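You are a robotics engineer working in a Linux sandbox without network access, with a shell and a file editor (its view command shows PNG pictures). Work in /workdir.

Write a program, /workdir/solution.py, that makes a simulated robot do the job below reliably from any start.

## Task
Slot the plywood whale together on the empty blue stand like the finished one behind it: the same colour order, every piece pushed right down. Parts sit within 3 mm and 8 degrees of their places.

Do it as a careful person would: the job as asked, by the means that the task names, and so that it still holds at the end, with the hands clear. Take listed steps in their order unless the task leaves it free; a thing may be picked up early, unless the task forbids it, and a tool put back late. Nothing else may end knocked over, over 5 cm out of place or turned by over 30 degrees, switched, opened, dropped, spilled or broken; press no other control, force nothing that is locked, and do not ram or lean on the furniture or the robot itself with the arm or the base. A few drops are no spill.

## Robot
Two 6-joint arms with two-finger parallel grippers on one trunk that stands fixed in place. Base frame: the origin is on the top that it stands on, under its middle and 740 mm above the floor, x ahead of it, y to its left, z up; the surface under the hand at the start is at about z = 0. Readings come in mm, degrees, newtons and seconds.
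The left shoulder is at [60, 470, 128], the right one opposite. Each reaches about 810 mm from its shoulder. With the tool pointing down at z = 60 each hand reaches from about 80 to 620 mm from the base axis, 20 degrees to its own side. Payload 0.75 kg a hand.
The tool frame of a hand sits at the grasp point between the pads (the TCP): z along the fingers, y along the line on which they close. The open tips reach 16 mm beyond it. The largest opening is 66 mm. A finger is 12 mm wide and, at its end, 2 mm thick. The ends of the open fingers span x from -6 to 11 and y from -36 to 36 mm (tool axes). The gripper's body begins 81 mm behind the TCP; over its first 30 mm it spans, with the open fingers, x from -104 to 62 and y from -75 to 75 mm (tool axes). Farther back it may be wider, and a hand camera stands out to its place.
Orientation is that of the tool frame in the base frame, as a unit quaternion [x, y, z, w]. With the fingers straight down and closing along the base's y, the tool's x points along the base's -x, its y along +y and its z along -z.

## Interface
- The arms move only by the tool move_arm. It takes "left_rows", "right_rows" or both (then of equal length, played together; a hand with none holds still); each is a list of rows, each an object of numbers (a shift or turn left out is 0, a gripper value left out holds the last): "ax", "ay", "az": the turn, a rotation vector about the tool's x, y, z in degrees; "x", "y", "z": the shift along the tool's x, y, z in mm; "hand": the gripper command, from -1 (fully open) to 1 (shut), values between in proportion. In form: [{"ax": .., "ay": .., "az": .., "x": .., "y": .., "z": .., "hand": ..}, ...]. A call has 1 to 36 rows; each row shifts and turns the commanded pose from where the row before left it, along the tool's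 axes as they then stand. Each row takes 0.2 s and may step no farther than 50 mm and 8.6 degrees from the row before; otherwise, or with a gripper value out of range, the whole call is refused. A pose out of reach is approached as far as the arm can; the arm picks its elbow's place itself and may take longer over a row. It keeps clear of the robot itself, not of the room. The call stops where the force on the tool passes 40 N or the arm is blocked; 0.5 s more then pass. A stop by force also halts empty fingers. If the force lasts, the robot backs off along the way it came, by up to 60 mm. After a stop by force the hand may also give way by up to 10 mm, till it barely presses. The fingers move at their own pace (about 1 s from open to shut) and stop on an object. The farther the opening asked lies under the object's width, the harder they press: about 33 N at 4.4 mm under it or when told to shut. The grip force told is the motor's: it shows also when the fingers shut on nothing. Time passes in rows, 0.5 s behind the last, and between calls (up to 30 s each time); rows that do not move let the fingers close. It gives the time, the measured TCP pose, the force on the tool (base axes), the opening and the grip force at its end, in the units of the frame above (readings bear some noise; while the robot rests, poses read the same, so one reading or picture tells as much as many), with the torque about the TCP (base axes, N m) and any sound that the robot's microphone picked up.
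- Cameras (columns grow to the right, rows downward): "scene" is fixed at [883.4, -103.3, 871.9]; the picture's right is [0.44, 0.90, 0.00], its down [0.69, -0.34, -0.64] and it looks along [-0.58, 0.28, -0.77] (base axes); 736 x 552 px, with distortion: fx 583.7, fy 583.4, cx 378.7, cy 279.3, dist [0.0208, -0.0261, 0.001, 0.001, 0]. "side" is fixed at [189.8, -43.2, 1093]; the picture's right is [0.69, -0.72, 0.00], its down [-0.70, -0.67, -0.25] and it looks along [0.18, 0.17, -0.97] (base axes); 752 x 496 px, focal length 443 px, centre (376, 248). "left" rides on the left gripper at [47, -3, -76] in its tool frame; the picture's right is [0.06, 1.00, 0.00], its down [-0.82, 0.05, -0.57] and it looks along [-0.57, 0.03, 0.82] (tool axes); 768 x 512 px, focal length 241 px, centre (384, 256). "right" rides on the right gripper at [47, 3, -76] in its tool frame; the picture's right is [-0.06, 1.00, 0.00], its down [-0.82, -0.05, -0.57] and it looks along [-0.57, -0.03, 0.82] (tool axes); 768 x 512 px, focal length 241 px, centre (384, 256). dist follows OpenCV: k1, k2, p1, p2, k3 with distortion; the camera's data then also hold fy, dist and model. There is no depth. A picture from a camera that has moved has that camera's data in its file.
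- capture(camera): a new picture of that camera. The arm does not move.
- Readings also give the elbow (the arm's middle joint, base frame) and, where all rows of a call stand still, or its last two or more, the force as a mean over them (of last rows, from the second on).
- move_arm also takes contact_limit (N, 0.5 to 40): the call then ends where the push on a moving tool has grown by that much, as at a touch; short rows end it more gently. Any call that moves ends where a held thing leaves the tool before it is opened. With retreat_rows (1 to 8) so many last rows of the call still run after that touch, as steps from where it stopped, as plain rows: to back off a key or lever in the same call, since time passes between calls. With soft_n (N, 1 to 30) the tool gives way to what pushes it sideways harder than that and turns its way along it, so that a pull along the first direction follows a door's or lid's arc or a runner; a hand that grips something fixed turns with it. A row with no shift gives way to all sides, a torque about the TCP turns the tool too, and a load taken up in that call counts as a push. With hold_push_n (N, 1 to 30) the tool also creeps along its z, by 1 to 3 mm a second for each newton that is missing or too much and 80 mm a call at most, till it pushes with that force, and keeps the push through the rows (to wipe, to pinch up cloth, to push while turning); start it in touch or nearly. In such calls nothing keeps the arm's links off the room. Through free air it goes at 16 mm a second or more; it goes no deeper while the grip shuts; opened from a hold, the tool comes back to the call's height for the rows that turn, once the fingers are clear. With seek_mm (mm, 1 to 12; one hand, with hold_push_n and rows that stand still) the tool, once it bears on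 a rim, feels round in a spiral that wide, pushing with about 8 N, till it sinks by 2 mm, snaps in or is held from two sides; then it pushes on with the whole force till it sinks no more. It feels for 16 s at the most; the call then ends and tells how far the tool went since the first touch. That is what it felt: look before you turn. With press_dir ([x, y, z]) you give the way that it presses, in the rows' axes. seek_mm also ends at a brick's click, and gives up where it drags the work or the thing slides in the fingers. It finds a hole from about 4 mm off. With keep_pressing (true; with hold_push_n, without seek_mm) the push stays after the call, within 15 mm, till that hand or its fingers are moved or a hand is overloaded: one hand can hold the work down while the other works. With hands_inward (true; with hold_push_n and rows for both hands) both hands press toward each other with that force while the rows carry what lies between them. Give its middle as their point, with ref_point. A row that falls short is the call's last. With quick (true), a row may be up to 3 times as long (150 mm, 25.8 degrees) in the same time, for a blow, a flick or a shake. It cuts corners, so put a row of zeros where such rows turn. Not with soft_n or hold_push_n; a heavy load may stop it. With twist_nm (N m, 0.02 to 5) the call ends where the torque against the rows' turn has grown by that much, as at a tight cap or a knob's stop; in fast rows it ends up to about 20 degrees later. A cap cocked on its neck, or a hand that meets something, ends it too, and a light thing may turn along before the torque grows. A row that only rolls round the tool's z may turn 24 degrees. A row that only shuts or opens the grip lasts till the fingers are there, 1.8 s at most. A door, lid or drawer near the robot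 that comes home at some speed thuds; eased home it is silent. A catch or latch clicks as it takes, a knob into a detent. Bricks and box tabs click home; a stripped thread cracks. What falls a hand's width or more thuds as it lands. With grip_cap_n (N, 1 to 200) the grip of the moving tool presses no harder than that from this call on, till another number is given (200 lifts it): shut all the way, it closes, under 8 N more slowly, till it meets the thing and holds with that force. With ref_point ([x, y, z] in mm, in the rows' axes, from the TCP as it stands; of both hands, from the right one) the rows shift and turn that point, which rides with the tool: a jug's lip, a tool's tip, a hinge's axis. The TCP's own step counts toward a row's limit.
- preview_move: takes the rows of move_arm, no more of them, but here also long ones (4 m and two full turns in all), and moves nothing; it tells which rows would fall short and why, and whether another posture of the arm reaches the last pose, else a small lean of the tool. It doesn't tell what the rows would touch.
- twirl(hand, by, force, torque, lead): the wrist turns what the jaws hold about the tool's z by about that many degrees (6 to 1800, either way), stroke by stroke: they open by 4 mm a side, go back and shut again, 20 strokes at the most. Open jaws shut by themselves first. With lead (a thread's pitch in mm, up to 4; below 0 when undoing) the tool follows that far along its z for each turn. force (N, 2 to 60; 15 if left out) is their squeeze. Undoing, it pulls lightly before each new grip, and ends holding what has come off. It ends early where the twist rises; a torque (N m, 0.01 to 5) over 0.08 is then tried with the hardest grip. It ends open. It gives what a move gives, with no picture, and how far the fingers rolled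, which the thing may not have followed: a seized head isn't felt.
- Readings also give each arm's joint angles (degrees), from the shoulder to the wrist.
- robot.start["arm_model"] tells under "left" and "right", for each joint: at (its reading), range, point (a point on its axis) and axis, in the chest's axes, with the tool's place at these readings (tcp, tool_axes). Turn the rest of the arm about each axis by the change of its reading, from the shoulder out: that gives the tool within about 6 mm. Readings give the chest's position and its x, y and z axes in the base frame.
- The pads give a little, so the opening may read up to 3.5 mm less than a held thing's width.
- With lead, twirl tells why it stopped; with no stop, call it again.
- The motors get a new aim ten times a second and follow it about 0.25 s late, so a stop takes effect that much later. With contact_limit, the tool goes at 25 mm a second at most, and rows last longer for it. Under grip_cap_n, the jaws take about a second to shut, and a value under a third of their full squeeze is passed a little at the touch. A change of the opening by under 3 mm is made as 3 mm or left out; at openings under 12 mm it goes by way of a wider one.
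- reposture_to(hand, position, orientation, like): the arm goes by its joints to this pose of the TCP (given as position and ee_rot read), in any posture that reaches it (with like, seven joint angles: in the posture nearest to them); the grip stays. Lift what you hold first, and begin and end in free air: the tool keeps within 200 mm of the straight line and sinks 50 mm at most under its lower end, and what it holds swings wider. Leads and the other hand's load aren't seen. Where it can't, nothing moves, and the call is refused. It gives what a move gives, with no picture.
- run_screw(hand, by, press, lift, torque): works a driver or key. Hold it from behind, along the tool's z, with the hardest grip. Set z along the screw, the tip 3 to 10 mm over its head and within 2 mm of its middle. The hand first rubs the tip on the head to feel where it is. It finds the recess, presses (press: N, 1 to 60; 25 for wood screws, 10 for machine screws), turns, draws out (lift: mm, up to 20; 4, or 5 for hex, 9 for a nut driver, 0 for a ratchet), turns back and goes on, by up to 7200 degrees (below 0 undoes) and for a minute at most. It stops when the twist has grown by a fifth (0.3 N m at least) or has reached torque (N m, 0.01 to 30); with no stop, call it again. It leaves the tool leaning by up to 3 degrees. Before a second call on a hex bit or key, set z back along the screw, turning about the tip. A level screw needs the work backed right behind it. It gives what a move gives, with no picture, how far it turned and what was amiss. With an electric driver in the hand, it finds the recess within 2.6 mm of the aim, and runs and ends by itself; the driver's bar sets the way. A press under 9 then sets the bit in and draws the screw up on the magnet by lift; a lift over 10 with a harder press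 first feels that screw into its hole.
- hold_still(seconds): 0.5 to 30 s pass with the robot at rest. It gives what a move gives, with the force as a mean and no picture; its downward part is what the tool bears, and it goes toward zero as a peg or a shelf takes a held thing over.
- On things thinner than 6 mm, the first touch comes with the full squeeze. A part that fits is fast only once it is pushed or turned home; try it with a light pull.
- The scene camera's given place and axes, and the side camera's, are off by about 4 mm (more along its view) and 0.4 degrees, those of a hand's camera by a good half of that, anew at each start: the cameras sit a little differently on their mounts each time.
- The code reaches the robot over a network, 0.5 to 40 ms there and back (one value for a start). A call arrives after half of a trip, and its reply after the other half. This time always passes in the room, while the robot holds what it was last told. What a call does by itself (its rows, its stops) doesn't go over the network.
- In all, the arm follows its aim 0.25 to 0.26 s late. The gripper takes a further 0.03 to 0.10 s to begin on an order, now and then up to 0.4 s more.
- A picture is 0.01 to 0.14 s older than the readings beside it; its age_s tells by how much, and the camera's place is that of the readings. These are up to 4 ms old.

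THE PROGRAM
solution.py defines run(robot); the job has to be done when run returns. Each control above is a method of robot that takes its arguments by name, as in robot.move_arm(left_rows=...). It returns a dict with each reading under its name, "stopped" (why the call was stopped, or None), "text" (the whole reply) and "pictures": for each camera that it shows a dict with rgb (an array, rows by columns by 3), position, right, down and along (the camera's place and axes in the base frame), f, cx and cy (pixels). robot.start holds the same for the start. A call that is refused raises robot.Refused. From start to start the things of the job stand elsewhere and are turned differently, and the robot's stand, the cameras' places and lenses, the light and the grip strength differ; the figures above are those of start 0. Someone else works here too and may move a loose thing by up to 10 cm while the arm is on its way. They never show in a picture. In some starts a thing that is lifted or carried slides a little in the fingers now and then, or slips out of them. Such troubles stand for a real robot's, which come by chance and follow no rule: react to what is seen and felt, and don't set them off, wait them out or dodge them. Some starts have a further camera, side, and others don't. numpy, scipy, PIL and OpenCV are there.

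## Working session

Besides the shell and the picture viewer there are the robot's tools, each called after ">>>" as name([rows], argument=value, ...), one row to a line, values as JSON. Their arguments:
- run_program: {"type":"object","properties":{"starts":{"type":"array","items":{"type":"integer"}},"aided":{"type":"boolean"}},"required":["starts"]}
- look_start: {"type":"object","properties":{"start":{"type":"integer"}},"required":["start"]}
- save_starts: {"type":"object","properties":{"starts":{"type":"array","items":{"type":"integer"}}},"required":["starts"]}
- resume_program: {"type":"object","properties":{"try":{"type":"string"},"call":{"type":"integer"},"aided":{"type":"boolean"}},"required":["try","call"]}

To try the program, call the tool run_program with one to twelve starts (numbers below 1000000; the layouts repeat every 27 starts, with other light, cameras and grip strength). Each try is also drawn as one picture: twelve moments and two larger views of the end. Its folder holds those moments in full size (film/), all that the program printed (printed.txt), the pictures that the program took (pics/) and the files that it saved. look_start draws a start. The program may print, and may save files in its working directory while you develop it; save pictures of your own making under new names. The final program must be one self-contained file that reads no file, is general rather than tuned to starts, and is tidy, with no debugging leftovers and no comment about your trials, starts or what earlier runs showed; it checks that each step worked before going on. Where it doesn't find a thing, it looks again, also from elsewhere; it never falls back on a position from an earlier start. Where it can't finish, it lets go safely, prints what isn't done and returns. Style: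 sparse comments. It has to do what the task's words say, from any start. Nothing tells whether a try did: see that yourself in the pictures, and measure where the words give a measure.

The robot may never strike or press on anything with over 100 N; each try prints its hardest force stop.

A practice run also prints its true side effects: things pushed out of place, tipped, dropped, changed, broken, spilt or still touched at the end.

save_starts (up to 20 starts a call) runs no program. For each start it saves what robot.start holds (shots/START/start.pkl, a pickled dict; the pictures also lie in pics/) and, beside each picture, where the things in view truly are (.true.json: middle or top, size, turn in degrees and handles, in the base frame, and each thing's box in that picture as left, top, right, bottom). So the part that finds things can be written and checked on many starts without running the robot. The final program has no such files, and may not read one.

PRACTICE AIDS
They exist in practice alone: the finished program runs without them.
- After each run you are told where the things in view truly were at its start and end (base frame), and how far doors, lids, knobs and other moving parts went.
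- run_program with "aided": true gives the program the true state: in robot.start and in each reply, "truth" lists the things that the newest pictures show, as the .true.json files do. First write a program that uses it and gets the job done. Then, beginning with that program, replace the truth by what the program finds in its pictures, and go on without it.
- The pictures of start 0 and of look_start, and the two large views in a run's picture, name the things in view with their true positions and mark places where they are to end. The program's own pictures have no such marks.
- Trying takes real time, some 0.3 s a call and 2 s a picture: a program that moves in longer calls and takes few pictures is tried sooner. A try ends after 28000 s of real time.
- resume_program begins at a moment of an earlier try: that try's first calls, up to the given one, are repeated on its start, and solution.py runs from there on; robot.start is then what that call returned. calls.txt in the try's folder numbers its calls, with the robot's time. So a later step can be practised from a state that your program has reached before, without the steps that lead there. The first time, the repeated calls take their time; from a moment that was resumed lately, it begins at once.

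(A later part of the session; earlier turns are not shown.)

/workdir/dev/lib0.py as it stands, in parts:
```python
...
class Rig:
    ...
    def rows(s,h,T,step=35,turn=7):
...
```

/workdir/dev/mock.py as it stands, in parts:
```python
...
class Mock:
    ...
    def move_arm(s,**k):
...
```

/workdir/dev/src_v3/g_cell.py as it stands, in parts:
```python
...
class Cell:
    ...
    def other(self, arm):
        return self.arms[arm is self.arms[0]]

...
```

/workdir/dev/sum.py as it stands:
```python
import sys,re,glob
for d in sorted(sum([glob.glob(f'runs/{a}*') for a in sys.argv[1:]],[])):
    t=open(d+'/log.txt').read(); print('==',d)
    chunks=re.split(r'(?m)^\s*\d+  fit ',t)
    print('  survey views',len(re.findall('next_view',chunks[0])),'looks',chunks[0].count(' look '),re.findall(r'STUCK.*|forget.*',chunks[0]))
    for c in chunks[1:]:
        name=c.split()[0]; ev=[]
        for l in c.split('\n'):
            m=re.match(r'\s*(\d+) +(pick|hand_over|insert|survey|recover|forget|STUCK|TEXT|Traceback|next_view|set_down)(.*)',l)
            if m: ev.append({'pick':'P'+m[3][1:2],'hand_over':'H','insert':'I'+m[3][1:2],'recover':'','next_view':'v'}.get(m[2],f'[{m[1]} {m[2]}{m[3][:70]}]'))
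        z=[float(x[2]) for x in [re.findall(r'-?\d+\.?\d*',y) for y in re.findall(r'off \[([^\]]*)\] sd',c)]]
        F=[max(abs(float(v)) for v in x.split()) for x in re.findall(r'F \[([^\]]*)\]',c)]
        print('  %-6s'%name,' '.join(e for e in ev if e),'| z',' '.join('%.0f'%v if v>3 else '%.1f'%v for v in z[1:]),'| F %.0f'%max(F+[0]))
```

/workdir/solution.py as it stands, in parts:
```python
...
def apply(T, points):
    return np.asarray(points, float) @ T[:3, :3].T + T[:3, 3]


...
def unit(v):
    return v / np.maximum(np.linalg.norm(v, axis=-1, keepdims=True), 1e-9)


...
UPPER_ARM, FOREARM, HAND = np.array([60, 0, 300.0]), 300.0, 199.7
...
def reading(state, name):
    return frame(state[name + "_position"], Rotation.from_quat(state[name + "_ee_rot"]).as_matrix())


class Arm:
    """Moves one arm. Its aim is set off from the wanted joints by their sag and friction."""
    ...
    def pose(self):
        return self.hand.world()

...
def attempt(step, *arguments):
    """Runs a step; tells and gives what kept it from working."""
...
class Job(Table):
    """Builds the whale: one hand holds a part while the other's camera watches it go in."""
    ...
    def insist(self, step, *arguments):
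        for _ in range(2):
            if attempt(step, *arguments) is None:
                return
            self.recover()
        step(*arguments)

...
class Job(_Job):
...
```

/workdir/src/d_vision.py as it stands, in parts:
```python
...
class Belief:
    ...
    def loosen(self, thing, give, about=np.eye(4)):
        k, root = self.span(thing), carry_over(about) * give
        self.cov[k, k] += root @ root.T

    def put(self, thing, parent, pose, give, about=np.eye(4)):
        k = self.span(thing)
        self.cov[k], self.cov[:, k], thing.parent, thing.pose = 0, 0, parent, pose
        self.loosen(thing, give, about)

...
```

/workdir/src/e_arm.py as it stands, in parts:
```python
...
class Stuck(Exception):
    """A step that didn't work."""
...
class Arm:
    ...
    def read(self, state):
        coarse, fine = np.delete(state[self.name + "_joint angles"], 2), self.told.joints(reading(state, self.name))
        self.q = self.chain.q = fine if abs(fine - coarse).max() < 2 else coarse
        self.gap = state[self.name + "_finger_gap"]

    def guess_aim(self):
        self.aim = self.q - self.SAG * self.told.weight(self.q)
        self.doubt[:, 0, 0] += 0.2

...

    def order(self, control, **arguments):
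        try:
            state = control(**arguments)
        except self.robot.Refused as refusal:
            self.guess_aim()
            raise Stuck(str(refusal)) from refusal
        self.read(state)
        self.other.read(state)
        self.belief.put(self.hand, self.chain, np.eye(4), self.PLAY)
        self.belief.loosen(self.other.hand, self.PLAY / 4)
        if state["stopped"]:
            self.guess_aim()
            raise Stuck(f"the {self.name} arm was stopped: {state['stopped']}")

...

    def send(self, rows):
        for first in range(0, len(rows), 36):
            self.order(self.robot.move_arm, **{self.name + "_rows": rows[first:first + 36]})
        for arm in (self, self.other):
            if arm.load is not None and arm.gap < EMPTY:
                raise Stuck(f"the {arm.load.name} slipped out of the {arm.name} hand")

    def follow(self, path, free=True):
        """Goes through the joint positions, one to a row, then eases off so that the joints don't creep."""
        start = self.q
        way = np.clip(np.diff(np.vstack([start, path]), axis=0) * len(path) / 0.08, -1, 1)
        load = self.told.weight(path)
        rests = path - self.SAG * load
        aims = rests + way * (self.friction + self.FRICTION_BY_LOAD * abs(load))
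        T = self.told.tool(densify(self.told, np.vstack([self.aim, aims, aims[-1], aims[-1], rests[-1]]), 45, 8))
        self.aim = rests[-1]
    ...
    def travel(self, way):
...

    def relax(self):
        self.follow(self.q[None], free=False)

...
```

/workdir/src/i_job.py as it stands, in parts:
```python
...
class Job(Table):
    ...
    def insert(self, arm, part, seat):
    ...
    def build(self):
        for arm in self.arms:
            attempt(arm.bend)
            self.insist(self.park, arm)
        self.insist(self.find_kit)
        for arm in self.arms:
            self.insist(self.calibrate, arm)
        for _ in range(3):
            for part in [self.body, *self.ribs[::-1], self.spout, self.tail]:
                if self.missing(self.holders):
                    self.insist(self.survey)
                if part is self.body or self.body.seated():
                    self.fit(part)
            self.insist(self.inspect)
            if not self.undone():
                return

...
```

>>> run_program(starts=[26,21,20,5])

```text
start 26: the program ran to its end; ended at 885 s after 422 calls; force stops 1, the hardest at 40 N; side effects: none; picture: runs/016_start26/film.png
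truly, at the start (base frame, mm): blue whale stand middle [127.0, -114.0, 12.0], turned 79.0 degrees; whale body middle [265.0, -147.0, 78.0], turned -89.0 degrees; red whale rib middle [45.0, 188.0, 61.0], turned -99.0 degrees; orange whale rib middle [235.0, -382.0, 60.0], turned -63.0 degrees; yellow whale rib middle [273.0, -457.0, 58.0], turned -63.0 degrees; green whale rib middle [58.0, 271.0, 54.0], turned -99.0 degrees; blue whale rib middle [216.0, -344.0, 48.0], turned -63.0 degrees; purple whale rib middle [38.0, 147.0, 43.0], turned -99.0 degrees; whale tail middle [52.0, 230.0, 43.0], turned -99.0 degrees; whale spout middle [254.0, -419.0, 43.0], turned -63.0 degrees; grooved rail middle [265.0, -132.0, 11.0], turned -89.0 degrees; finished whale model middle [434.0, 62.0, 92.0], turned -90.0 degrees; grooved block middle [244.0, -400.0, 11.0], turned -63.0 degrees; grooved block middle [48.0, 209.0, 11.0], turned -99.0 degrees
truly, at the end (base frame, mm): blue whale stand middle [127.0, -113.0, 12.0], turned 79.0 degrees; whale body middle [129.0, -104.0, 78.0], turned 78.0 degrees; red whale rib middle [114.0, -178.0, 95.0], turned 78.0 degrees; orange whale rib middle [120.0, -151.0, 94.0], turned 76.0 degrees; yellow whale rib middle [125.0, -123.0, 92.0], turned 79.0 degrees; green whale rib middle [131.0, -96.0, 88.0], turned 78.0 degrees; blue whale rib middle [136.0, -68.0, 82.0], turned 79.0 degrees; purple whale rib middle [142.0, -41.0, 77.0], turned 79.0 degrees; whale tail middle [153.0, 14.0, 147.0], turned 78.0 degrees; whale spout middle [108.0, -208.0, 137.0], turned -101.0 degrees; grooved block middle [244.0, -400.0, 11.0], turned -63.0 degrees; grooved rail middle [265.0, -132.0, 11.0], turned -89.0 degrees; grooved block middle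 [48.0, 209.0, 11.0], turned -99.0 degrees
the left arm was stopped: stopped (left hand): the force on the tool passed its limit at 40 N (the readings are from after the stop); the commanded pose is now the measured one
The whale is finished.
real 837 cpu 67 calls 422

start 21: the program ran to its end; ended at 877 s after 413 calls; force stops 0; side effects: none; picture: runs/016_start21/film.png
truly, at the start (base frame, mm): blue whale stand middle [249.0, 82.0, 12.0], turned 97.0 degrees; whale body middle [123.0, 161.0, 78.0], turned 81.0 degrees; red whale rib middle [298.0, -190.0, 61.0], turned 54.0 degrees; orange whale rib middle [228.0, 341.0, 60.0], turned 93.0 degrees; yellow whale rib middle [224.0, 425.0, 58.0], turned 93.0 degrees; green whale rib middle [248.0, -258.0, 54.0], turned 54.0 degrees; blue whale rib middle [230.0, 299.0, 48.0], turned 93.0 degrees; purple whale rib middle [323.0, -156.0, 43.0], turned 54.0 degrees; whale tail middle [273.0, -224.0, 43.0], turned 54.0 degrees; whale spout middle [226.0, 383.0, 43.0], turned 93.0 degrees; grooved block middle [286.0, -207.0, 11.0], turned 54.0 degrees; grooved block middle [227.0, 362.0, 11.0], turned 93.0 degrees; grooved rail middle [121.0, 146.0, 11.0], turned 81.0 degrees; finished whale model middle [75.0, -219.0, 92.0], turned 86.0 degrees
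truly, at the end (base frame, mm): blue whale stand middle [250.0, 83.0, 12.0], turned 97.0 degrees; whale body middle [248.0, 92.0, 78.0], turned 97.0 degrees; red whale rib middle [258.0, 17.0, 95.0], turned -83.0 degrees; orange whale rib middle [254.0, 45.0, 94.0], turned 94.0 degrees; yellow whale rib middle [251.0, 72.0, 92.0], turned 97.0 degrees; green whale rib middle [247.0, 100.0, 88.0], turned -82.0 degrees; blue whale rib middle [244.0, 128.0, 82.0], turned -83.0 degrees; purple whale rib middle [240.0, 156.0, 77.0], turned 97.0 degrees; whale tail middle [234.0, 211.0, 147.0], turned 97.0 degrees; whale spout middle [261.0, -13.0, 137.0], turned 98.0 degrees; grooved block middle [227.0, 363.0, 11.0], turned 93.0 degrees; grooved block middle [286.0, -207.0, 11.0], turned 53.0 degrees; finished whale model middle [75.0, -219.0, 92.0], turned 86.0 degrees; grooved rail middle [121.0, 146.0, 11.0], turned 81.0 degrees
The whale is finished.
real 873 cpu 99 calls 413

start 20: the program ran to its end; ended at 863 s after 409 calls; force stops 0; side effects: none; picture: runs/016_start20/film.png
truly, at the start (base frame, mm): blue whale stand middle [291.0, -128.0, 12.0], turned 105.0 degrees; whale body middle [133.0, -170.0, 78.0], turned 91.0 degrees; red whale rib middle [367.0, -367.0, 61.0], turned 125.0 degrees; orange whale rib middle [297.0, 183.0, 60.0], turned 115.0 degrees; yellow whale rib middle [262.0, 259.0, 58.0], turned 115.0 degrees; green whale rib middle [415.0, -436.0, 54.0], turned 125.0 degrees; blue whale rib middle [315.0, 145.0, 48.0], turned 115.0 degrees; purple whale rib middle [343.0, -333.0, 43.0], turned 125.0 degrees; whale tail middle [391.0, -401.0, 43.0], turned 125.0 degrees; whale spout middle [280.0, 221.0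, 43.0], turned 115.0 degrees; grooved block middle [288.0, 202.0, 11.0], turned 115.0 degrees; grooved rail middle [133.0, -185.0, 11.0], turned 91.0 degrees; grooved block middle [379.0, -384.0, 11.0], turned 125.0 degrees; finished whale model middle [-91.0, -218.0, 92.0], turned 119.0 degrees
truly, at the end (base frame, mm): blue whale stand middle [293.0, -127.0, 12.0], turned 106.0 degrees; whale body middle [290.0, -117.0, 78.0], turned 106.0 degrees; red whale rib middle [311.0, -190.0, 95.0], turned 106.0 degrees; orange whale rib middle [303.0, -163.0, 94.0], turned 106.0 degrees; yellow whale rib middle [296.0, -136.0, 92.0], turned -74.0 degrees; green whale rib middle [288.0, -109.0, 88.0], turned 106.0 degrees; blue whale rib middle [280.0, -82.0, 82.0], turned 106.0 degrees; purple whale rib middle [272.0, -56.0, 77.0], turned 105.0 degrees; whale tail middle [257.0, -2.0, 147.0], turned 106.0 degrees; whale spout middle [319.0, -219.0, 137.0], turned -74.0 degrees; grooved block middle [379.0, -384.0, 11.0], turned 125.0 degrees; grooved block middle [288.0, 203.0, 11.0], turned 115.0 degrees; grooved rail middle [133.0, -185.0, 11.0], turned 91.0 degrees
The whale is finished.
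real 817 cpu 77 calls 409

start 5: the program ran to its end; ended at 883 s after 425 calls; force stops 0; side effects: none; picture: runs/016_start5/film.png
truly, at the start (base frame, mm): blue whale stand middle [348.0, 77.0, 12.0], turned 72.0 degrees; whale body middle [180.0, 147.0, 78.0], turned 73.0 degrees; red whale rib middle [355.0, -146.0, 61.0], turned 94.0 degrees; orange whale rib middle [240.0, 387.0, 60.0], turned 56.0 degrees; yellow whale rib middle [286.0, 457.0, 58.0], turned 56.0 degrees; green whale rib middle [361.0, -230.0, 54.0], turned 94.0 degrees; blue whale rib middle [216.0, 353.0, 48.0], turned 56.0 degrees; purple whale rib middle [352.0, -104.0, 43.0], turned 94.0 degrees; whale tail middle [358.0, -188.0, 43.0], turned 94.0 degrees; whale spout middle [263.0, 422.0, 43.0], turned 56.0 degrees; grooved block middle [356.0, -167.0, 11.0], turned 94.0 degrees; grooved rail middle [176.0, 132.0, 11.0], turned 73.0 degrees; grooved block middle [251.0, 405.0, 11.0], turned 56.0 degrees
truly, at the end (base frame, mm): blue whale stand middle [349.0, 76.0, 12.0], turned 72.0 degrees; whale body middle [352.0, 85.0, 78.0], turned 72.0 degrees; red whale rib middle [328.0, 14.0, 95.0], turned 70.0 degrees; orange whale rib middle [337.0, 40.0, 94.0], turned 72.0 degrees; yellow whale rib middle [345.0, 67.0, 92.0], turned 72.0 degrees; green whale rib middle [354.0, 93.0, 88.0], turned -108.0 degrees; blue whale rib middle [363.0, 120.0, 82.0], turned 72.0 degrees; purple whale rib middle [372.0, 146.0, 77.0], turned -108.0 degrees; whale tail middle [390.0, 199.0, 147.0], turned -108.0 degrees; whale spout middle [318.0, -15.0, 137.0], turned 72.0 degrees; grooved block middle [251.0, 405.0, 11.0], turned 56.0 degrees; grooved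 block middle [356.0, -167.0, 11.0], turned 94.0 degrees; grooved rail middle [176.0, 132.0, 11.0], turned 73.0 degrees
The whale is finished.
real 843 cpu 75 calls 425
```

```bash
cd /workdir; head -12 runs/016_start26/log.txt | cut -c1-250; head -4 runs/016_start5/log.txt | cut -c1-250; python3 - <<'E'
import pickle
for r in ('016_start26','016_start5'):
    L=pickle.load(open(f'runs/{r}/rec.pkl','rb'))[0]
    print(L[0][0],L[0][1] if L[0][0]!='move_arm' else ''); print(L[0][2]['text'])
L=pickle.load(open(f'runs/016_start5/rec.pkl','rb'))[0]
for x in L:
    if x[0]=='reposture_to': print(x[1],x[2]['text'])
E
python3 dev/sum.py 016 | cut -c1-200
```

```text
  1  park left
  2    > l 28 free miss [-0.8  2.3  1.1] [-1.21 -0.35  0.07  0.83 -0.02 -1.33] gap 65.9 F [2. 1. 2.] q [  4 -35 115   1  80  -1]
  2  park right
  3    > r 10 free miss [-0.1  1.5 -1.3] [ 0.27 -0.    0.24  0.11 -0.19  0.03] gap 65.9 F [ 1.  2. -0.] q [  5 -35 115   0  80   0]
  3  survey body red rib orange rib yellow rib green rib blue rib purple rib spout tail
  4    look sc 0.0s chi 0 
  4     sweep stand blue (470, 600) 0.50 [437.  77.] 0.1s
  4     sweep rail wood (470, 600) 0.64 [ 255. -133.] 0.2s
  4     sweep block wood (470, 600) 0.52 [ 38. 210.] 0.0s
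  4     sweep block wood (470, 600) 0.27 [ 227. -385.] 0.0s
  4     sweep model blue (470, 600) 0.42 [430.  63.] 0.6s
  4    2.3s missing ['stand', 'spout'] colours True slots False
  0  park left
  1    > l 17 free miss [ 0.6  0.2 -1.5] [-0.06  0.18  0.15  0.   -0.15 -0.3 ] gap 66.0 F [ 0. -0. -1.] q [  5 -35 115   0  80   0]
  2  park right
  3    > r 25 free miss [-0.7 -1.6 -0.9] [-1.98 -0.56  0.64  1.97 -0.62 -1.88] gap 66.0 F [ 2.  1. -0.] q [  3 -36 116   2  79  -2]
reposture_to {'hand': 'left', 'position': [279.4905162796545, 9.828563033331696, 232.00014179574376], 'orientation': [0.0017451363081765427, 0.9998884360562221, 0.013378464106011746, -0.0064098859952516195], 'like': [64.5, 39.3, 0.0, 29.3, 0.0, 113.1, 64.3]}
clock: 1.6
left_position: [283.2, 1.1, 201.2]
left_ee_rot: [0.002, 0.998, 0.05, -0.023]
left_ft_force: [7.7, -15.8, 7.7]
left_ft_torque: [-1.42, -0.65, -0.02]
left_finger_gap: 65.9
left_grasp_force: 0.0
left_joint angles: [64.5, 53.3, 0.0, 8.7, 0.0, 124.3, 64.2]
left_elbow: [179.0, 221.1, 258.8]
right_position: [288.5, -415.4, 301.8]
right_ee_rot: [0.0, 1.0, -0.003, -0.005]
right_ft_force: [0.7, -0.1, 1.9]
right_ft_torque: [0.05, 0.08, 0.04]
right_finger_gap: 65.9
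right_grasp_force: 0.0
right_joint angles: [13.6, -21.4, 0.0, 97.4, -0.1, 104.6, 13.5]
right_elbow: [7.9, -483.0, 428.9]
chest position: [-0.1, 0.1, 128.0]
chest axes: [[1.0, 0.0, 0.0], [0.0, 1.0, 0.0], [0.0, 0.0, 1.0]]
stops so far: 1, the hardest at 40 N
stopped (left hand): the force on the tool passed its limit at 40 N (the readings are from after the stop); the commanded pose is now the measured one
move_arm 
clock: 4.8
left_position: [300.5, 449.2, 271.1]
left_ee_rot: [0.045, 0.984, -0.007, 0.172]
left_ft_force: [0.3, -0.4, -1.4]
left_ft_torque: [0.05, -0.02, 0.03]
left_finger_gap: 66.0
left_grasp_force: 0.2
left_joint angles: [5.0, -34.7, 0.0, 115.0, 0.0, 79.9, -0.2]
left_elbow: [-61.0, 480.8, 408.8]
right_position: [289.7, -18.5, 254.7]
right_ee_rot: [-0.002, 1.0, -0.007, -0.004]
right_ft_force: [0.2, 0.5, -2.9]
right_ft_torque: [0.21, -0.03, -0.02]
right_finger_gap: 66.0
right_grasp_force: 0.1
right_joint angles: [63.0, 43.3, 0.0, 17.0, 0.0, 120.6, 62.8]
right_elbow: [173.0, -247.9, 305.9]
left joints allow a turn about the tool's z of: [170.0, -170.0]
chest position: [0.1, -0.0, 127.9]
chest axes: [[1.0, 0.0, 0.0], [0.0, 1.0, 0.0], [0.0, 0.0, 1.0]]
{'hand': 'right', 'position': [277.03983703972347, -43.348099067470564, 274.83370545101144], 'orientation': [-0.001959595274172513, 0.9999655735784692, -0.006990217444043271, -0.004018520166602637], 'like': [63.01851645033231, 31.477583475152166, 0.0, 34.53009167396477, 0.04976246011890698, 114.91517324983352, 62.81455619479153]} clock: 6.0
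left_position: [300.5, 449.2, 271.2]
left_ee_rot: [0.045, 0.984, -0.007, 0.172]
left_ft_force: [-0.2, 1.0, -1.3]
left_ft_torque: [0.0, -0.03, -0.02]
left_finger_gap: 66.0
left_grasp_force: 0.0
left_joint angles: [5.0, -34.7, 0.0, 115.0, 0.0, 79.9, -0.2]
left_elbow: [-61.0, 480.8, 408.8]
right_position: [278.8, -40.5, 254.1]
right_ee_rot: [-0.001, 0.999, -0.031, -0.016]
right_ft_force: [4.6, 9.3, 2.7]
right_ft_torque: [-0.17, 0.14, -0.01]
right_finger_gap: 66.0
right_grasp_force: 0.0
right_joint angles: [63.0, 33.8, 0.0, 34.9, 0.0, 115.3, 62.8]
right_elbow: [158.1, -277.1, 344.0]
chest position: [0.1, -0.0, 127.9]
chest axes: [[1.0, 0.0, 0.0], [0.0, 1.0, 0.0], [0.0, 0.0, 1.0]]
== runs/016_start20
  survey views 0 looks 11 []
  body   Pr Ir | z 21 8 0.3 0.4 | F 6
  purple Pr Ir | z 72 59 39 21 0.1 0.3 | F 5
  blue   Pr Ir | z 83 70 44 26 0.1 0.4 | F 7
  green  Pr Ir | z 92 80 50 31 -0.6 -0.5 | F 3
  yellow Pl H Ir | z 99 87 54 34 -0.9 -0.3 | F 6
  orange Pr Ir | z 103 95 57 40 -0.1 0.2 | F 12
  red    Pr Ir | z 104 94 58 40 -1.1 -1.3 | F 5
  spout  Pl H Ir | z 42 30 24 7 -0.2 -0.7 | F 5
  tail   Pr Ir | z 41 29 24 6 -0.5 -0.1 0.2 | F 8
== runs/016_start21
  survey views 0 looks 11 []
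  body   Pl Il | z 21 7 0.1 0.1 | F 6
  purple Pl Il | z 71 58 37 19 -0.9 -0.2 | F 13
  blue   Pl Il | z 81 68 43 24 0.7 0.4 | F 6
  green  Pr Ir | z 90 78 47 30 -1.0 -0.9 | F 12
  yellow Pl Il | z 99 88 53 37 -2.2 -1.7 | F 9
  orange Pl Il | z 103 91 54 40 11 10 5 1.0 | F 6
  red    Pr Ir | z 105 93 57 42 -0.1 0.1 | F 8
  spout  Pl Il | z 37 28 20 11 24 17 21 9 -0.1 -0.1 | F 13
  tail   Pr H Il | z 42 29 24 7 0.1 0.3 -0.2 | F 6
== runs/016_start26
  survey views 0 looks 12 []
  body   Pr Ir | z 21 8 0.2 0.1 | F 8
  purple Pl H Ir | z 71 58 38 22 -0.9 -0.0 | F 6
  blue   Pr Ir | z 84 70 44 24 -2.1 0.3 | F 7
  green  Pl H Ir | z 90 80 49 30 -2.0 -0.2 | F 6
  yellow Pr Ir | z 99 88 53 33 -3.8 -0.1 | F 6
  orange Pr Ir | z 105 92 56 38 -1.6 -2.3 | F 4
  red    Pl H Ir | z 106 93 56 40 -3.4 -0.0 | F 9
  spout  Pr Ir | z 42 31 23 7 -0.4 -0.5 | F 6
  tail   Pl Il | z 41 30 25 9 0.2 0.1 0.2 | F 7
== runs/016_start5
  survey views 0 looks 11 []
  body   Pl Il | z 22 5 0.1 -0.1 | F 8
  purple Pr H Il | z 72 57 38 21 0.2 0.6 | F 8
  blue   Pl Il | z 83 70 44 23 0.1 0.4 | F 9
  green  Pr H Il | z 92 81 51 29 -3.1 -3.1 | F 4
  yellow Pl Il | z 99 89 54 31 -3.0 -2.5 | F 6
  orange Pl Il | z 102 93 56 39 -0.0 0.0 | F 7
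  red    Pr Ir | z 103 92 54 42 -0.1 -0.1 | F 12
  spout  Pl Il | z 34 30 22 7 -0.5 -0.5 | F 12
  tail   Pr H Il | z 41 29 23 7 0.5 0.5 0.3 | F 6
```

```bash
cd /workdir; cat src/[a-i]_*.py > solution.py; cat >> solution.py <<'E'


def run(robot):
    np.set_printoptions(precision=1, suppress=True)
    job = Job(robot)
    for arm in job.arms:
        n = arm.name
        if arm.q[2] < 25:
            print(n, robot.start[n + '_position'], robot.start[n + '_joint angles'])
            T = reading(robot.start, n)
            d = unit(arm.told.parent.pose[:3, 3] - apply(T, (0, 0, -HAND))) * [1, 1, 0] + [0, 0, 0.2]
            v = d @ T[:3, :3]
            for k in (2, 4, 4):
                r = robot.move_arm(**{n + '_rows': [dict(x=v[0] * 5, y=v[1] * 5, z=v[2] * 5)] * k})
                print(r['stopped'], r[n + '_position'], r[n + '_joint angles'], r[n + '_ft_force'], r[n + '_ft_torque'])
E
```

```text
(no output)
```

>>> run_program(starts=[26,53,5], aided=true)

```text
start 26: the program ran to its end; ended at 3 s after 3 calls; force stops 1, the hardest at 40 N; side effects: none; picture: runs/017_start26/film.png
truly, at the start (base frame, mm): blue whale stand middle [127.0, -114.0, 12.0], turned 79.0 degrees; whale body middle [265.0, -147.0, 78.0], turned -89.0 degrees; red whale rib middle [45.0, 188.0, 61.0], turned -99.0 degrees; orange whale rib middle [235.0, -382.0, 60.0], turned -63.0 degrees; yellow whale rib middle [273.0, -457.0, 58.0], turned -63.0 degrees; green whale rib middle [58.0, 271.0, 54.0], turned -99.0 degrees; blue whale rib middle [216.0, -344.0, 48.0], turned -63.0 degrees; purple whale rib middle [38.0, 147.0, 43.0], turned -99.0 degrees; whale tail middle [52.0, 230.0, 43.0], turned -99.0 degrees; whale spout middle [254.0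, -419.0, 43.0], turned -63.0 degrees; grooved rail middle [265.0, -132.0, 11.0], turned -89.0 degrees; finished whale model middle [434.0, 62.0, 92.0], turned -90.0 degrees; grooved block middle [244.0, -400.0, 11.0], turned -63.0 degrees; grooved block middle [48.0, 209.0, 11.0], turned -99.0 degrees
truly, at the end (base frame, mm): blue whale stand middle [127.0, -114.0, 12.0], turned 79.0 degrees; whale body middle [265.0, -147.0, 78.0], turned -89.0 degrees; red whale rib middle [45.0, 188.0, 61.0], turned -99.0 degrees; orange whale rib middle [235.0, -382.0, 60.0], turned -63.0 degrees; yellow whale rib middle [273.0, -457.0, 58.0], turned -63.0 degrees; green whale rib middle [58.0, 271.0, 54.0], turned -99.0 degrees; blue whale rib middle [216.0, -344.0, 48.0], turned -63.0 degrees; purple whale rib middle [38.0, 147.0, 43.0], turned -99.0 degrees; whale tail middle [52.0, 230.0, 43.0], turned -99.0 degrees; whale spout middle [254.0, -419.0, 43.0], turned -63.0 degrees; grooved rail middle [265.0, -132.0, 11.0], turned -89.0 degrees; finished whale model middle [434.0, 62.0, 92.0], turned -90.0 degrees; grooved block middle [244.0, -400.0, 11.0], turned -63.0 degrees; grooved block middle [48.0, 209.0, 11.0], turned -99.0 degrees
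left [288.7, -10.1, 207.5] [64.5, 51.3, 0.0, 11.3, 0.0, 119.1, 64.3]
stopped in row 2 (left hand): the force on the tool passed its limit at 40 N (the readings are from after the stop); the commanded pose is now the measured one [283.8, 0.7, 185.9] [64.5, 55.3, 0.0, 8.3, -0.1, 124.9, 64.3] [12.2, -25.3, 14.7] [-0.35, -0.14, -0.02]
None [282.8, 2.7, 178.2] [64.5, 55.2, 0.0, 10.4, -0.1, 124.7, 64.3] [4.4, -8.5, 6.4] [-0.42, -0.16, -0.02]
None [282.9, 2.7, 178.0] [64.5, 55.2, 0.0, 10.4, -0.1, 124.7, 64.3] [3.7, -9.7, 5.3] [-0.39, -0.1, -0.02]

start 53: the program ran to its end; ended at 0 s after 0 calls; force stops 0; side effects: none; picture: runs/017_start53/film.png
truly, at the start (base frame, mm): blue whale stand middle [127.0, -114.0, 12.0], turned 79.0 degrees; whale body middle [265.0, -148.0, 78.0], turned -89.0 degrees; red whale rib middle [45.0, 188.0, 61.0], turned -99.0 degrees; orange whale rib middle [235.0, -382.0, 60.0], turned -63.0 degrees; yellow whale rib middle [273.0, -457.0, 58.0], turned -63.0 degrees; green whale rib middle [58.0, 271.0, 54.0], turned -99.0 degrees; blue whale rib middle [215.0, -344.0, 48.0], turned -63.0 degrees; purple whale rib middle [39.0, 147.0, 43.0], turned -99.0 degrees; whale tail middle [52.0, 229.0, 43.0], turned -99.0 degrees; whale spout middle [254.0, -419.0, 43.0], turned -63.0 degrees; grooved block middle [244.0, -400.0, 11.0], turned -63.0 degrees; grooved rail middle [265.0, -132.0, 11.0], turned -89.0 degrees; finished whale model middle [434.0, 62.0, 92.0], turned -90.0 degrees
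truly, at the end (base frame, mm): blue whale stand middle [127.0, -114.0, 12.0], turned 79.0 degrees; whale body middle [265.0, -148.0, 78.0], turned -89.0 degrees; red whale rib middle [45.0, 188.0, 61.0], turned -99.0 degrees; orange whale rib middle [235.0, -382.0, 60.0], turned -63.0 degrees; yellow whale rib middle [273.0, -457.0, 58.0], turned -63.0 degrees; green whale rib middle [58.0, 271.0, 54.0], turned -99.0 degrees; blue whale rib middle [215.0, -344.0, 48.0], turned -63.0 degrees; purple whale rib middle [39.0, 147.0, 43.0], turned -99.0 degrees; whale tail middle [52.0, 229.0, 43.0], turned -99.0 degrees; whale spout middle [254.0, -419.0, 43.0], turned -63.0 degrees; grooved block middle [244.0, -400.0, 11.0], turned -63.0 degrees; grooved rail middle [265.0, -132.0, 11.0], turned -89.0 degrees; finished whale model middle [434.0, 62.0, 92.0], turned -90.0 degrees

start 5: the program ran to its end; ended at 4 s after 3 calls; force stops 0; side effects: none; picture: runs/017_start5/film.png
truly, at the start (base frame, mm): blue whale stand middle [348.0, 77.0, 12.0], turned 72.0 degrees; whale body middle [180.0, 147.0, 78.0], turned 73.0 degrees; red whale rib middle [355.0, -146.0, 61.0], turned 94.0 degrees; orange whale rib middle [240.0, 387.0, 60.0], turned 56.0 degrees; yellow whale rib middle [286.0, 457.0, 58.0], turned 56.0 degrees; green whale rib middle [361.0, -230.0, 54.0], turned 94.0 degrees; blue whale rib middle [216.0, 353.0, 48.0], turned 56.0 degrees; purple whale rib middle [352.0, -104.0, 43.0], turned 94.0 degrees; whale tail middle [358.0, -188.0, 43.0], turned 94.0 degrees; whale spout middle [263.0, 422.0, 43.0], turned 56.0 degrees; grooved block middle [356.0, -167.0, 11.0], turned 94.0 degrees; grooved rail middle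 [176.0, 132.0, 11.0], turned 73.0 degrees; grooved block middle [251.0, 405.0, 11.0], turned 56.0 degrees
truly, at the end (base frame, mm): blue whale stand middle [348.0, 77.0, 12.0], turned 72.0 degrees; whale body middle [180.0, 147.0, 78.0], turned 73.0 degrees; red whale rib middle [355.0, -146.0, 61.0], turned 94.0 degrees; orange whale rib middle [240.0, 387.0, 60.0], turned 56.0 degrees; yellow whale rib middle [286.0, 457.0, 58.0], turned 56.0 degrees; green whale rib middle [361.0, -230.0, 54.0], turned 94.0 degrees; blue whale rib middle [216.0, 353.0, 48.0], turned 56.0 degrees; purple whale rib middle [352.0, -104.0, 43.0], turned 94.0 degrees; whale tail middle [358.0, -188.0, 43.0], turned 94.0 degrees; whale spout middle [263.0, 422.0, 43.0], turned 56.0 degrees; grooved block middle [356.0, -167.0, 11.0], turned 94.0 degrees; grooved rail middle [176.0, 132.0, 11.0], turned 73.0 degrees; grooved block middle [251.0, 405.0, 11.0], turned 56.0 degrees; finished whale model middle [-61.0, -206.0, 92.0], turned 97.0 degrees
right [288.8, -20.2, 261.7] [63.0, 43.9, 0.0, 14.2, 0.1, 122.2, 62.8]
None [285.6, -26.5, 252.9] [63.0, 37.1, 0.0, 29.0, 0.1, 115.4, 62.8] [5.8, 10.8, 3.0] [-0.18, 0.13, 0.03]
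None [278.4, -41.5, 260.5] [63.0, 30.3, 0.0, 39.6, 0.0, 111.1, 62.8] [7.7, 14.7, 7.2] [-0.19, 0.14, 0.0]
None [270.5, -55.3, 264.5] [63.1, 25.4, 0.0, 47.1, 0.0, 108.5, 62.8] [7.5, 13.8, 5.9] [-0.19, 0.17, 0.02]
```

```bash
cd /workdir; cat src/[a-i]_*.py > solution.py; cat >> solution.py <<'E'


def run(robot):
    np.set_printoptions(precision=1, suppress=True)
    job = Job(robot)
    order = Arm.order
    def told(arm, control, **k):
        try: order(arm, control, **k)
        finally: print(arm.name, arm.q, arm.pose()[:3, 3])
    Arm.order = told
    for arm in job.arms:
        if arm.q[2] < 16:
            attempt(arm.travel, [arm.q, arm.q + [0, -12, 0, 0, -12, 0]])
            attempt(arm.travel, [arm.q, arm.q + [0, -15, 30, 0, -5, 0]])
            job.insist(job.park, arm)
E
```

```text
(no output)
```

>>> run_program(starts=[26], aided=true)

```text
start 26: the program ran to its end; ended at 17 s after 5 calls; force stops 1, the hardest at 40 N; side effects: none; picture: runs/018_start26/film.png
truly, at the start (base frame, mm): blue whale stand middle [127.0, -114.0, 12.0], turned 79.0 degrees; whale body middle [265.0, -147.0, 78.0], turned -89.0 degrees; red whale rib middle [45.0, 188.0, 61.0], turned -99.0 degrees; orange whale rib middle [235.0, -382.0, 60.0], turned -63.0 degrees; yellow whale rib middle [273.0, -457.0, 58.0], turned -63.0 degrees; green whale rib middle [58.0, 271.0, 54.0], turned -99.0 degrees; blue whale rib middle [216.0, -344.0, 48.0], turned -63.0 degrees; purple whale rib middle [38.0, 147.0, 43.0], turned -99.0 degrees; whale tail middle [52.0, 230.0, 43.0], turned -99.0 degrees; whale spout middle [254.0, -419.0, 43.0], turned -63.0 degrees; grooved rail middle [265.0, -132.0, 11.0], turned -89.0 degrees; finished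 whale model middle [434.0, 62.0, 92.0], turned -90.0 degrees; grooved block middle [244.0, -400.0, 11.0], turned -63.0 degrees; grooved block middle [48.0, 209.0, 11.0], turned -99.0 degrees
truly, at the end (base frame, mm): blue whale stand middle [127.0, -114.0, 12.0], turned 79.0 degrees; whale body middle [265.0, -147.0, 78.0], turned -89.0 degrees; red whale rib middle [45.0, 188.0, 61.0], turned -99.0 degrees; orange whale rib middle [235.0, -382.0, 60.0], turned -63.0 degrees; yellow whale rib middle [273.0, -457.0, 58.0], turned -63.0 degrees; green whale rib middle [58.0, 271.0, 54.0], turned -99.0 degrees; blue whale rib middle [216.0, -344.0, 48.0], turned -63.0 degrees; purple whale rib middle [38.0, 147.0, 43.0], turned -99.0 degrees; whale tail middle [52.0, 230.0, 43.0], turned -99.0 degrees; whale spout middle [254.0, -419.0, 43.0], turned -63.0 degrees; grooved block middle [244.0, -400.0, 11.0], turned -63.0 degrees; grooved rail middle [265.0, -132.0, 11.0], turned -89.0 degrees; grooved block middle [48.0, 209.0, 11.0], turned -99.0 degrees
left [ 64.5  40.6  10.5  -0.1 107.4  64.4] [296.  -24.  319.3]
left [ 64.5  43.8   9.   -0.2 117.2  64.4] [286.4  -3.2 287.7]
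the left arm was stopped: stopped in row 7 (left hand): the force on the tool passed its limit at 40 N (the readings are from after the stop); the commanded pose is now the measured one
left [ 50.3  40.   10.4   1.2 123.7  49.8] [370.6  90.4 311.9]
the left arm was stopped: stopped in row 11 (left hand): the arm was blocked; the commanded pose is now the measured one
left [  4.9 -35.1 115.8   0.4  78.9  -0.2] [301.4 448.  269.3]
right [  5.1 -35.  115.3   0.1  79.8  -0.2] [ 299.8 -448.5  271.2]
```

```bash
cd /workdir; python3 - <<'E'
import sys,re; sys.path.insert(0,'dev'); from ed import sub
s=open('src/e_arm.py').read()
a=s.index("    def order(self"); b=s.index("        for arm in (self, self.other):")
s=s[:a]+'''    def send(self, rows):
        for first in range(0, len(rows), 36):
            try:
                state = self.robot.move_arm(**{self.name + "_rows": rows[first:first + 36]})
            except self.robot.Refused as refusal:
                self.guess_aim()
                raise Stuck(str(refusal)) from refusal
            self.read(state)
            self.other.read(state)
            self.belief.put(self.hand, self.chain, np.eye(4), self.PLAY)
            self.belief.loosen(self.other.hand, self.PLAY / 4)
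            if state["stopped"]:
                self.guess_aim()
                raise Stuck(f"the {self.name} arm was stopped: {state['stopped']}")
'''+s[b:]
open('src/e_arm.py','w').write(s)
sub('e_arm.py',("""    def relax(self):
""","""    def rise_if_stretched(self):
        \"\"\"A straight elbow may balk at bending, and the hand then sinks.\"\"\"
        if self.q[2] < 16:
            self.travel([self.q, self.q - [0, 12, 0, 0, 12, 0]])

    def relax(self):
"""))
sub('i_job.py',("attempt(arm.bend)","attempt(arm.rise_if_stretched)"))
E
cp -r src dev/src_v7; dev/mkc.sh 0 4; timeout 200 python3 dev/mock.py 26 --blind | tail -5
```

```text
2057 solution.py
1565:    """Builds the whale: one hand holds a part while the other's camera watches it go in."""
mock missing [] 14
The whale is finished.
real 25 cpu 31 calls 262
calls 262 rows 3075 pics 141 time 25.40414261817932
```

>>> run_program(starts=[0,3,10,13], aided=true)

```text
start 0: the program ran to its end; ended at 953 s after 436 calls; force stops 0; side effects: none; picture: runs/019_start0/film.png
truly, at the start (base frame, mm): blue whale stand middle [260.0, 80.0, 12.0], turned 89.0 degrees; whale body middle [137.0, 146.0, 78.0], turned 71.0 degrees; red whale rib middle [351.0, -196.0, 61.0], turned 56.0 degrees; orange whale rib middle [292.0, 304.0, 60.0], turned 59.0 degrees; yellow whale rib middle [335.0, 376.0, 58.0], turned 59.0 degrees; green whale rib middle [304.0, -265.0, 54.0], turned 56.0 degrees; blue whale rib middle [270.0, 268.0, 48.0], turned 59.0 degrees; purple whale rib middle [375.0, -161.0, 43.0], turned 56.0 degrees; whale tail middle [327.0, -230.0, 43.0], turned 56.0 degrees; whale spout middle [313.0, 340.0, 43.0], turned 59.0 degrees; grooved block middle [339.0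, -213.0, 11.0], turned 56.0 degrees; grooved block middle [302.0, 322.0, 11.0], turned 59.0 degrees; grooved rail middle [132.0, 131.0, 11.0], turned 71.0 degrees; finished whale model middle [52.0, -210.0, 92.0], turned 124.0 degrees
truly, at the end (base frame, mm): blue whale stand middle [261.0, 79.0, 12.0], turned 89.0 degrees; whale body middle [261.0, 88.0, 78.0], turned 89.0 degrees; red whale rib middle [259.0, 13.0, 95.0], turned -91.0 degrees; orange whale rib middle [260.0, 41.0, 94.0], turned 89.0 degrees; yellow whale rib middle [260.0, 69.0, 92.0], turned 89.0 degrees; green whale rib middle [261.0, 97.0, 88.0], turned -91.0 degrees; blue whale rib middle [262.0, 125.0, 82.0], turned 89.0 degrees; purple whale rib middle [262.0, 153.0, 77.0], turned 88.0 degrees; whale tail middle [263.0, 209.0, 147.0], turned 89.0 degrees; whale spout middle [259.0, -17.0, 137.0], turned 89.0 degrees; grooved block middle [303.0, 323.0, 11.0], turned 60.0 degrees; grooved block middle [339.0, -213.0, 11.0], turned 56.0 degrees; finished whale model middle [52.0, -210.0, 92.0], turned 124.0 degrees; grooved rail middle [132.0, 131.0, 11.0], turned 71.0 degrees
the stand has moved
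the yellow rib has moved
the stand has moved
the stand has moved
The whale is finished.
real 878 cpu 95 calls 436

start 3: the program ran to its end; ended at 1030 s after 467 calls; force stops 0; side effects: none; picture: runs/019_start3/film.png
truly, at the start (base frame, mm): blue whale stand middle [297.0, -10.0, 12.0], turned 74.0 degrees; whale body middle [137.0, 20.0, 78.0], turned 106.0 degrees; red whale rib middle [131.0, -244.0, 61.0], turned 115.0 degrees; orange whale rib middle [379.0, 226.0, 60.0], turned 90.0 degrees; yellow whale rib middle [379.0, 310.0, 58.0], turned 90.0 degrees; green whale rib middle [167.0, -320.0, 54.0], turned 115.0 degrees; blue whale rib middle [379.0, 184.0, 48.0], turned 90.0 degrees; purple whale rib middle [113.0, -206.0, 43.0], turned 115.0 degrees; whale tail middle [149.0, -282.0, 43.0], turned 115.0 degrees; whale spout middle [379.0, 268.0, 43.0], turned 90.0 degrees; grooved block middle [379.0, 247.0, 11.0], turned 90.0 degrees; grooved rail middle [141.0, 5.0, 11.0], turned 106.0 degrees; grooved block middle [140.0, -263.0, 11.0], turned 115.0 degrees; finished whale model middle [-89.0, -228.0, 92.0], turned 121.0 degrees
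truly, at the end (base frame, mm): blue whale stand middle [297.0, -10.0, 12.0], turned 74.0 degrees; whale body middle [300.0, -1.0, 78.0], turned 74.0 degrees; red whale rib middle [279.0, -73.0, 95.0], turned 74.0 degrees; orange whale rib middle [287.0, -47.0, 94.0], turned 74.0 degrees; yellow whale rib middle [294.0, -20.0, 92.0], turned 74.0 degrees; green whale rib middle [302.0, 7.0, 88.0], turned 73.0 degrees; blue whale rib middle [310.0, 34.0, 82.0], turned 74.0 degrees; purple whale rib middle [318.0, 61.0, 77.0], turned 74.0 degrees; whale tail middle [333.0, 115.0, 147.0], turned 74.0 degrees; whale spout middle [271.0, -102.0, 137.0], turned 74.0 degrees; grooved block middle [379.0, 247.0, 11.0], turned 90.0 degrees; grooved block middle [140.0, -263.0, 11.0], turned 115.0 degrees
the stand has moved
the yellow rib has moved
the orange rib has moved
the stand has moved
The whale is finished.
real 939 cpu 108 calls 467

start 10: the program ran to its end; ended at 1001 s after 441 calls; force stops 0; side effects: none; picture: runs/019_start10/film.png
truly, at the start (base frame, mm): blue whale stand middle [128.0, 20.0, 12.0], turned 83.0 degrees; whale body middle [298.0, -25.0, 78.0], turned -89.0 degrees; red whale rib middle [54.0, 240.0, 61.0], turned -87.0 degrees; orange whale rib middle [119.0, -233.0, 60.0], turned -57.0 degrees; yellow whale rib middle [165.0, -303.0, 58.0], turned -57.0 degrees; green whale rib middle [50.0, 324.0, 54.0], turned -87.0 degrees; blue whale rib middle [96.0, -198.0, 48.0], turned -57.0 degrees; purple whale rib middle [56.0, 198.0, 43.0], turned -87.0 degrees; whale tail middle [52.0, 282.0, 43.0], turned -87.0 degrees; whale spout middle [142.0, -268.0, 43.0], turned -57.0 degrees; finished whale model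 middle [365.0, 300.0, 92.0], turned -66.0 degrees; grooved rail middle [298.0, -9.0, 11.0], turned -89.0 degrees; grooved block middle [130.0, -250.0, 11.0], turned -57.0 degrees; grooved block middle [53.0, 261.0, 11.0], turned -87.0 degrees
truly, at the end (base frame, mm): blue whale stand middle [128.0, 20.0, 12.0], turned 83.0 degrees; whale body middle [129.0, 29.0, 78.0], turned 83.0 degrees; red whale rib middle [120.0, -46.0, 95.0], turned 83.0 degrees; orange whale rib middle [123.0, -18.0, 94.0], turned -97.0 degrees; yellow whale rib middle [126.0, 9.0, 92.0], turned -97.0 degrees; green whale rib middle [130.0, 37.0, 88.0], turned -97.0 degrees; blue whale rib middle [133.0, 65.0, 82.0], turned 86.0 degrees; purple whale rib middle [137.0, 93.0, 77.0], turned -97.0 degrees; whale tail middle [143.0, 149.0, 147.0], turned -97.0 degrees; whale spout middle [116.0, -76.0, 137.0], turned -97.0 degrees; finished whale model middle [373.0, 301.0, 92.0], turned -63.0 degrees; grooved block middle [131.0, -251.0, 11.0], turned -57.0 degrees; grooved block middle [53.0, 262.0, 11.0], turned -87.0 degrees
the stand has moved
the stand has moved
the stand has moved
the red rib has moved
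the stand isn't where it was
The whale is finished.
real 941 cpu 105 calls 441

start 13: the program ran to its end; ended at 1040 s after 461 calls; force stops 0; side effects: none; picture: runs/019_start13/film.png
truly, at the start (base frame, mm): blue whale stand middle [156.0, -40.0, 12.0], turned -86.0 degrees; whale body middle [290.0, 1.0, 78.0], turned -71.0 degrees; red whale rib middle [80.0, 190.0, 61.0], turned -110.0 degrees; orange whale rib middle [51.0, -246.0, 60.0], turned -94.0 degrees; yellow whale rib middle [45.0, -330.0, 58.0], turned -94.0 degrees; green whale rib middle [109.0, 269.0, 54.0], turned -110.0 degrees; blue whale rib middle [54.0, -204.0, 48.0], turned -94.0 degrees; purple whale rib middle [66.0, 151.0, 43.0], turned -110.0 degrees; whale tail middle [94.0, 230.0, 43.0], turned -110.0 degrees; whale spout middle [48.0, -288.0, 43.0], turned -94.0 degrees; grooved rail middle [285.0, 16.0, 11.0], turned -71.0 degrees; grooved block middle [87.0, 210.0, 11.0], turned -110.0 degrees; grooved block middle [49.0, -267.0, 11.0], turned -94.0 degrees; finished whale model middle [422.0, 321.0, 92.0], turned -48.0 degrees
truly, at the end (base frame, mm): blue whale stand middle [157.0, -39.0, 12.0], turned -86.0 degrees; whale body middle [158.0, -48.0, 78.0], turned -86.0 degrees; red whale rib middle [152.0, 27.0, 95.0], turned 96.0 degrees; orange whale rib middle [154.0, -1.0, 94.0], turned 94.0 degrees; yellow whale rib middle [156.0, -29.0, 92.0], turned -85.0 degrees; green whale rib middle [159.0, -56.0, 88.0], turned -86.0 degrees; blue whale rib middle [161.0, -84.0, 82.0], turned -86.0 degrees; purple whale rib middle [163.0, -112.0, 77.0], turned 94.0 degrees; whale tail middle [167.0, -168.0, 147.0], turned 94.0 degrees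; whale spout middle [150.0, 57.0, 137.0], turned 94.0 degrees; finished whale model middle [422.0, 321.0, 92.0], turned -48.0 degrees; grooved block middle [49.0, -267.0, 11.0], turned -94.0 degrees; grooved block middle [76.0, 198.0, 11.0], turned -111.0 degrees
no way for the right arm
the stand has moved
the green rib has moved
the stand has moved
the tail has moved
The whale is finished.
real 951 cpu 105 calls 461
```

```bash
cd /workdir; cat dev/tr.py; python3 dev/tr.py 019_start10 model | tail; python3 dev/tr.py 019_start13 block | tail -12; grep -n CHAOS runs/019_start1[03]/log.txt;  python3 dev/sum.py 019_start1 | cut -c1-250
```

```text
exec(open('dev/base.py').read())
# tr.py run name calls...
r=Rec(sys.argv[1]); name=sys.argv[2]; last=None
for i,(n,k,rep,p) in enumerate(r.log):
    for t in rep.get('truth',[]):
        if name in t['name'] and 'stand' not in t['name'] or t['name']==name:
            c=np.array(t['centre'])
            if last is None or np.linalg.norm(c-last)>4: print(i+1,t['name'],c,t['yaw'],t.get('size'),t.get('tilt'))
            last=c
1 finished whale model [365. 300.  92.] -66.0 [278.0, 93.0, 183.0] 0
273 finished whale model [373. 301.  92.] -63.0 [278.0, 93.0, 183.0] 0
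456 grooved block [  49. -267.   11.] -94.0 [176.0, 84.0, 22.0] 0
456 grooved block [ 76. 198.  11.] -111.0 [176.0, 84.0, 22.0] 0
457 grooved block [  49. -267.   11.] -94.0 [176.0, 84.0, 22.0] 0
457 grooved block [ 76. 198.  11.] -111.0 [176.0, 84.0, 22.0] 0
458 grooved block [  49. -267.   11.] -94.0 [176.0, 84.0, 22.0] 0
458 grooved block [ 76. 198.  11.] -111.0 [176.0, 84.0, 22.0] 0
459 grooved block [  49. -267.   11.] -94.0 [176.0, 84.0, 22.0] 0
459 grooved block [ 76. 198.  11.] -111.0 [176.0, 84.0, 22.0] 0
460 grooved block [  49. -267.   11.] -94.0 [176.0, 84.0, 22.0] 0
460 grooved block [ 76. 198.  11.] -111.0 [176.0, 84.0, 22.0] 0
461 grooved block [  49. -267.   11.] -94.0 [176.0, 84.0, 22.0] 0
461 grooved block [ 76. 198.  11.] -111.0 [176.0, 84.0, 22.0] 0
runs/019_start10/log.txt:1:  0  CHAOS {} [(np.str_('pick'), np.str_('red rib')), (np.str_('insert'), np.str_('spout')), (np.str_('insert'), np.str_('orange rib')), (np.str_('insert'), np.str_('body'))]
runs/019_start10/log.txt:69: 39   CHAOS move stand [-25.02  24.34] -15.00632923444146
runs/019_start10/log.txt:419:267   CHAOS move stand [ 17.3  -89.86] 3.42210200715358
runs/019_start10/log.txt:483:302   CHAOS move block [-27.57  17.92] -1.320351479622456
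runs/019_start10/log.txt:574:359   CHAOS move stand [-53.91 -34.35] 3.077262696474585
runs/019_start13/log.txt:1:  0  CHAOS {} [(np.str_('insert'), np.str_('blue rib')), (np.str_('pick'), np.str_('green rib')), (np.str_('pick'), np.str_('tail')), (np.str_('insert'), np.str_('red rib'))]
runs/019_start13/log.txt:249:143   CHAOS move stand [-43.96  77.06] -5.558278738565074
runs/019_start13/log.txt:326:183   CHAOS move block [53.82 17.11] 3.9555388673444547
runs/019_start13/log.txt:537:321   CHAOS move stand [46.73 11.85] 3.846034360655171
runs/019_start13/log.txt:649:396   CHAOS move block [ 38.45 -64.12] 1.7884128984761762
== runs/019_start10
  survey views 0 looks 12 []
  body   Pr Ir [46 STUCK the stand has moved] Ir [59 STUCK the stand has moved] Ir | z 24 31 18 9 0.3 0.2 | F 11
  purple Pl Il | z 69 57 39 20 -0.2 -0.1 | F 4
  blue   Pr H Il | z 82 70 44 25 0.5 0.7 | F 6
  green  Pl Il | z 91 78 50 30 -0.6 -0.5 | F 4
  yellow Pr Ir | z 96 87 52 37 -2.8 -2.2 | F 12
  orange Pr Ir [271 forget stand] [271 STUCK the stand has moved] [274 survey orange rib] Ir | z 105 92 54 39 -5.5 -4.1 | F 8
  red    Pl [305 STUCK the red rib has moved] Pl Il | z 103 94 56 38 -0.1 -0.6 | F 11
  spout  Pr Ir [366 forget stand] [366 STUCK the stand isn't where it was] [370 survey spout] Ir | z 57 42 31 23 7 -1.3 -0.9 | F 6
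  tail   Pl Il | z 41 29 24 7 0.2 0.2 0.3 | F 7
== runs/019_start13
  survey views 0 looks 12 []
  body   Pl Il | z 20 7 0.4 0.4 | F 11
  purple Pl H Ir | z 70 57 38 33 40 33 43 32 39 20 -2.0 0.4 | F 15
  blue   Pr Ir [144 STUCK no way for the right arm] Ir [152 STUCK the stand has moved] Ir | z 83 70 43 25 -2.5 -2.0 | F 4
  green  Pl [187 STUCK the green rib has moved] Pl Il | z 93 77 48 31 -0.4 -0.5 | F 16
  yellow Pr Ir | z 99 87 53 34 -3.3 -3.1 | F 6
  orange Pr Ir | z 103 93 57 38 -2.2 -1.7 | F 7
  red    Pl Il [327 STUCK the stand has moved] Il | z 105 93 58 41 -0.6 -0.7 | F 8
  spout  Pr Ir | z 42 29 22 8 -0.8 -0.4 | F 7
  tail   Pl [402 STUCK the tail has moved] Pl H Ir | z 40 28 24 8 1.2 1.3 0.1 | F 7
```

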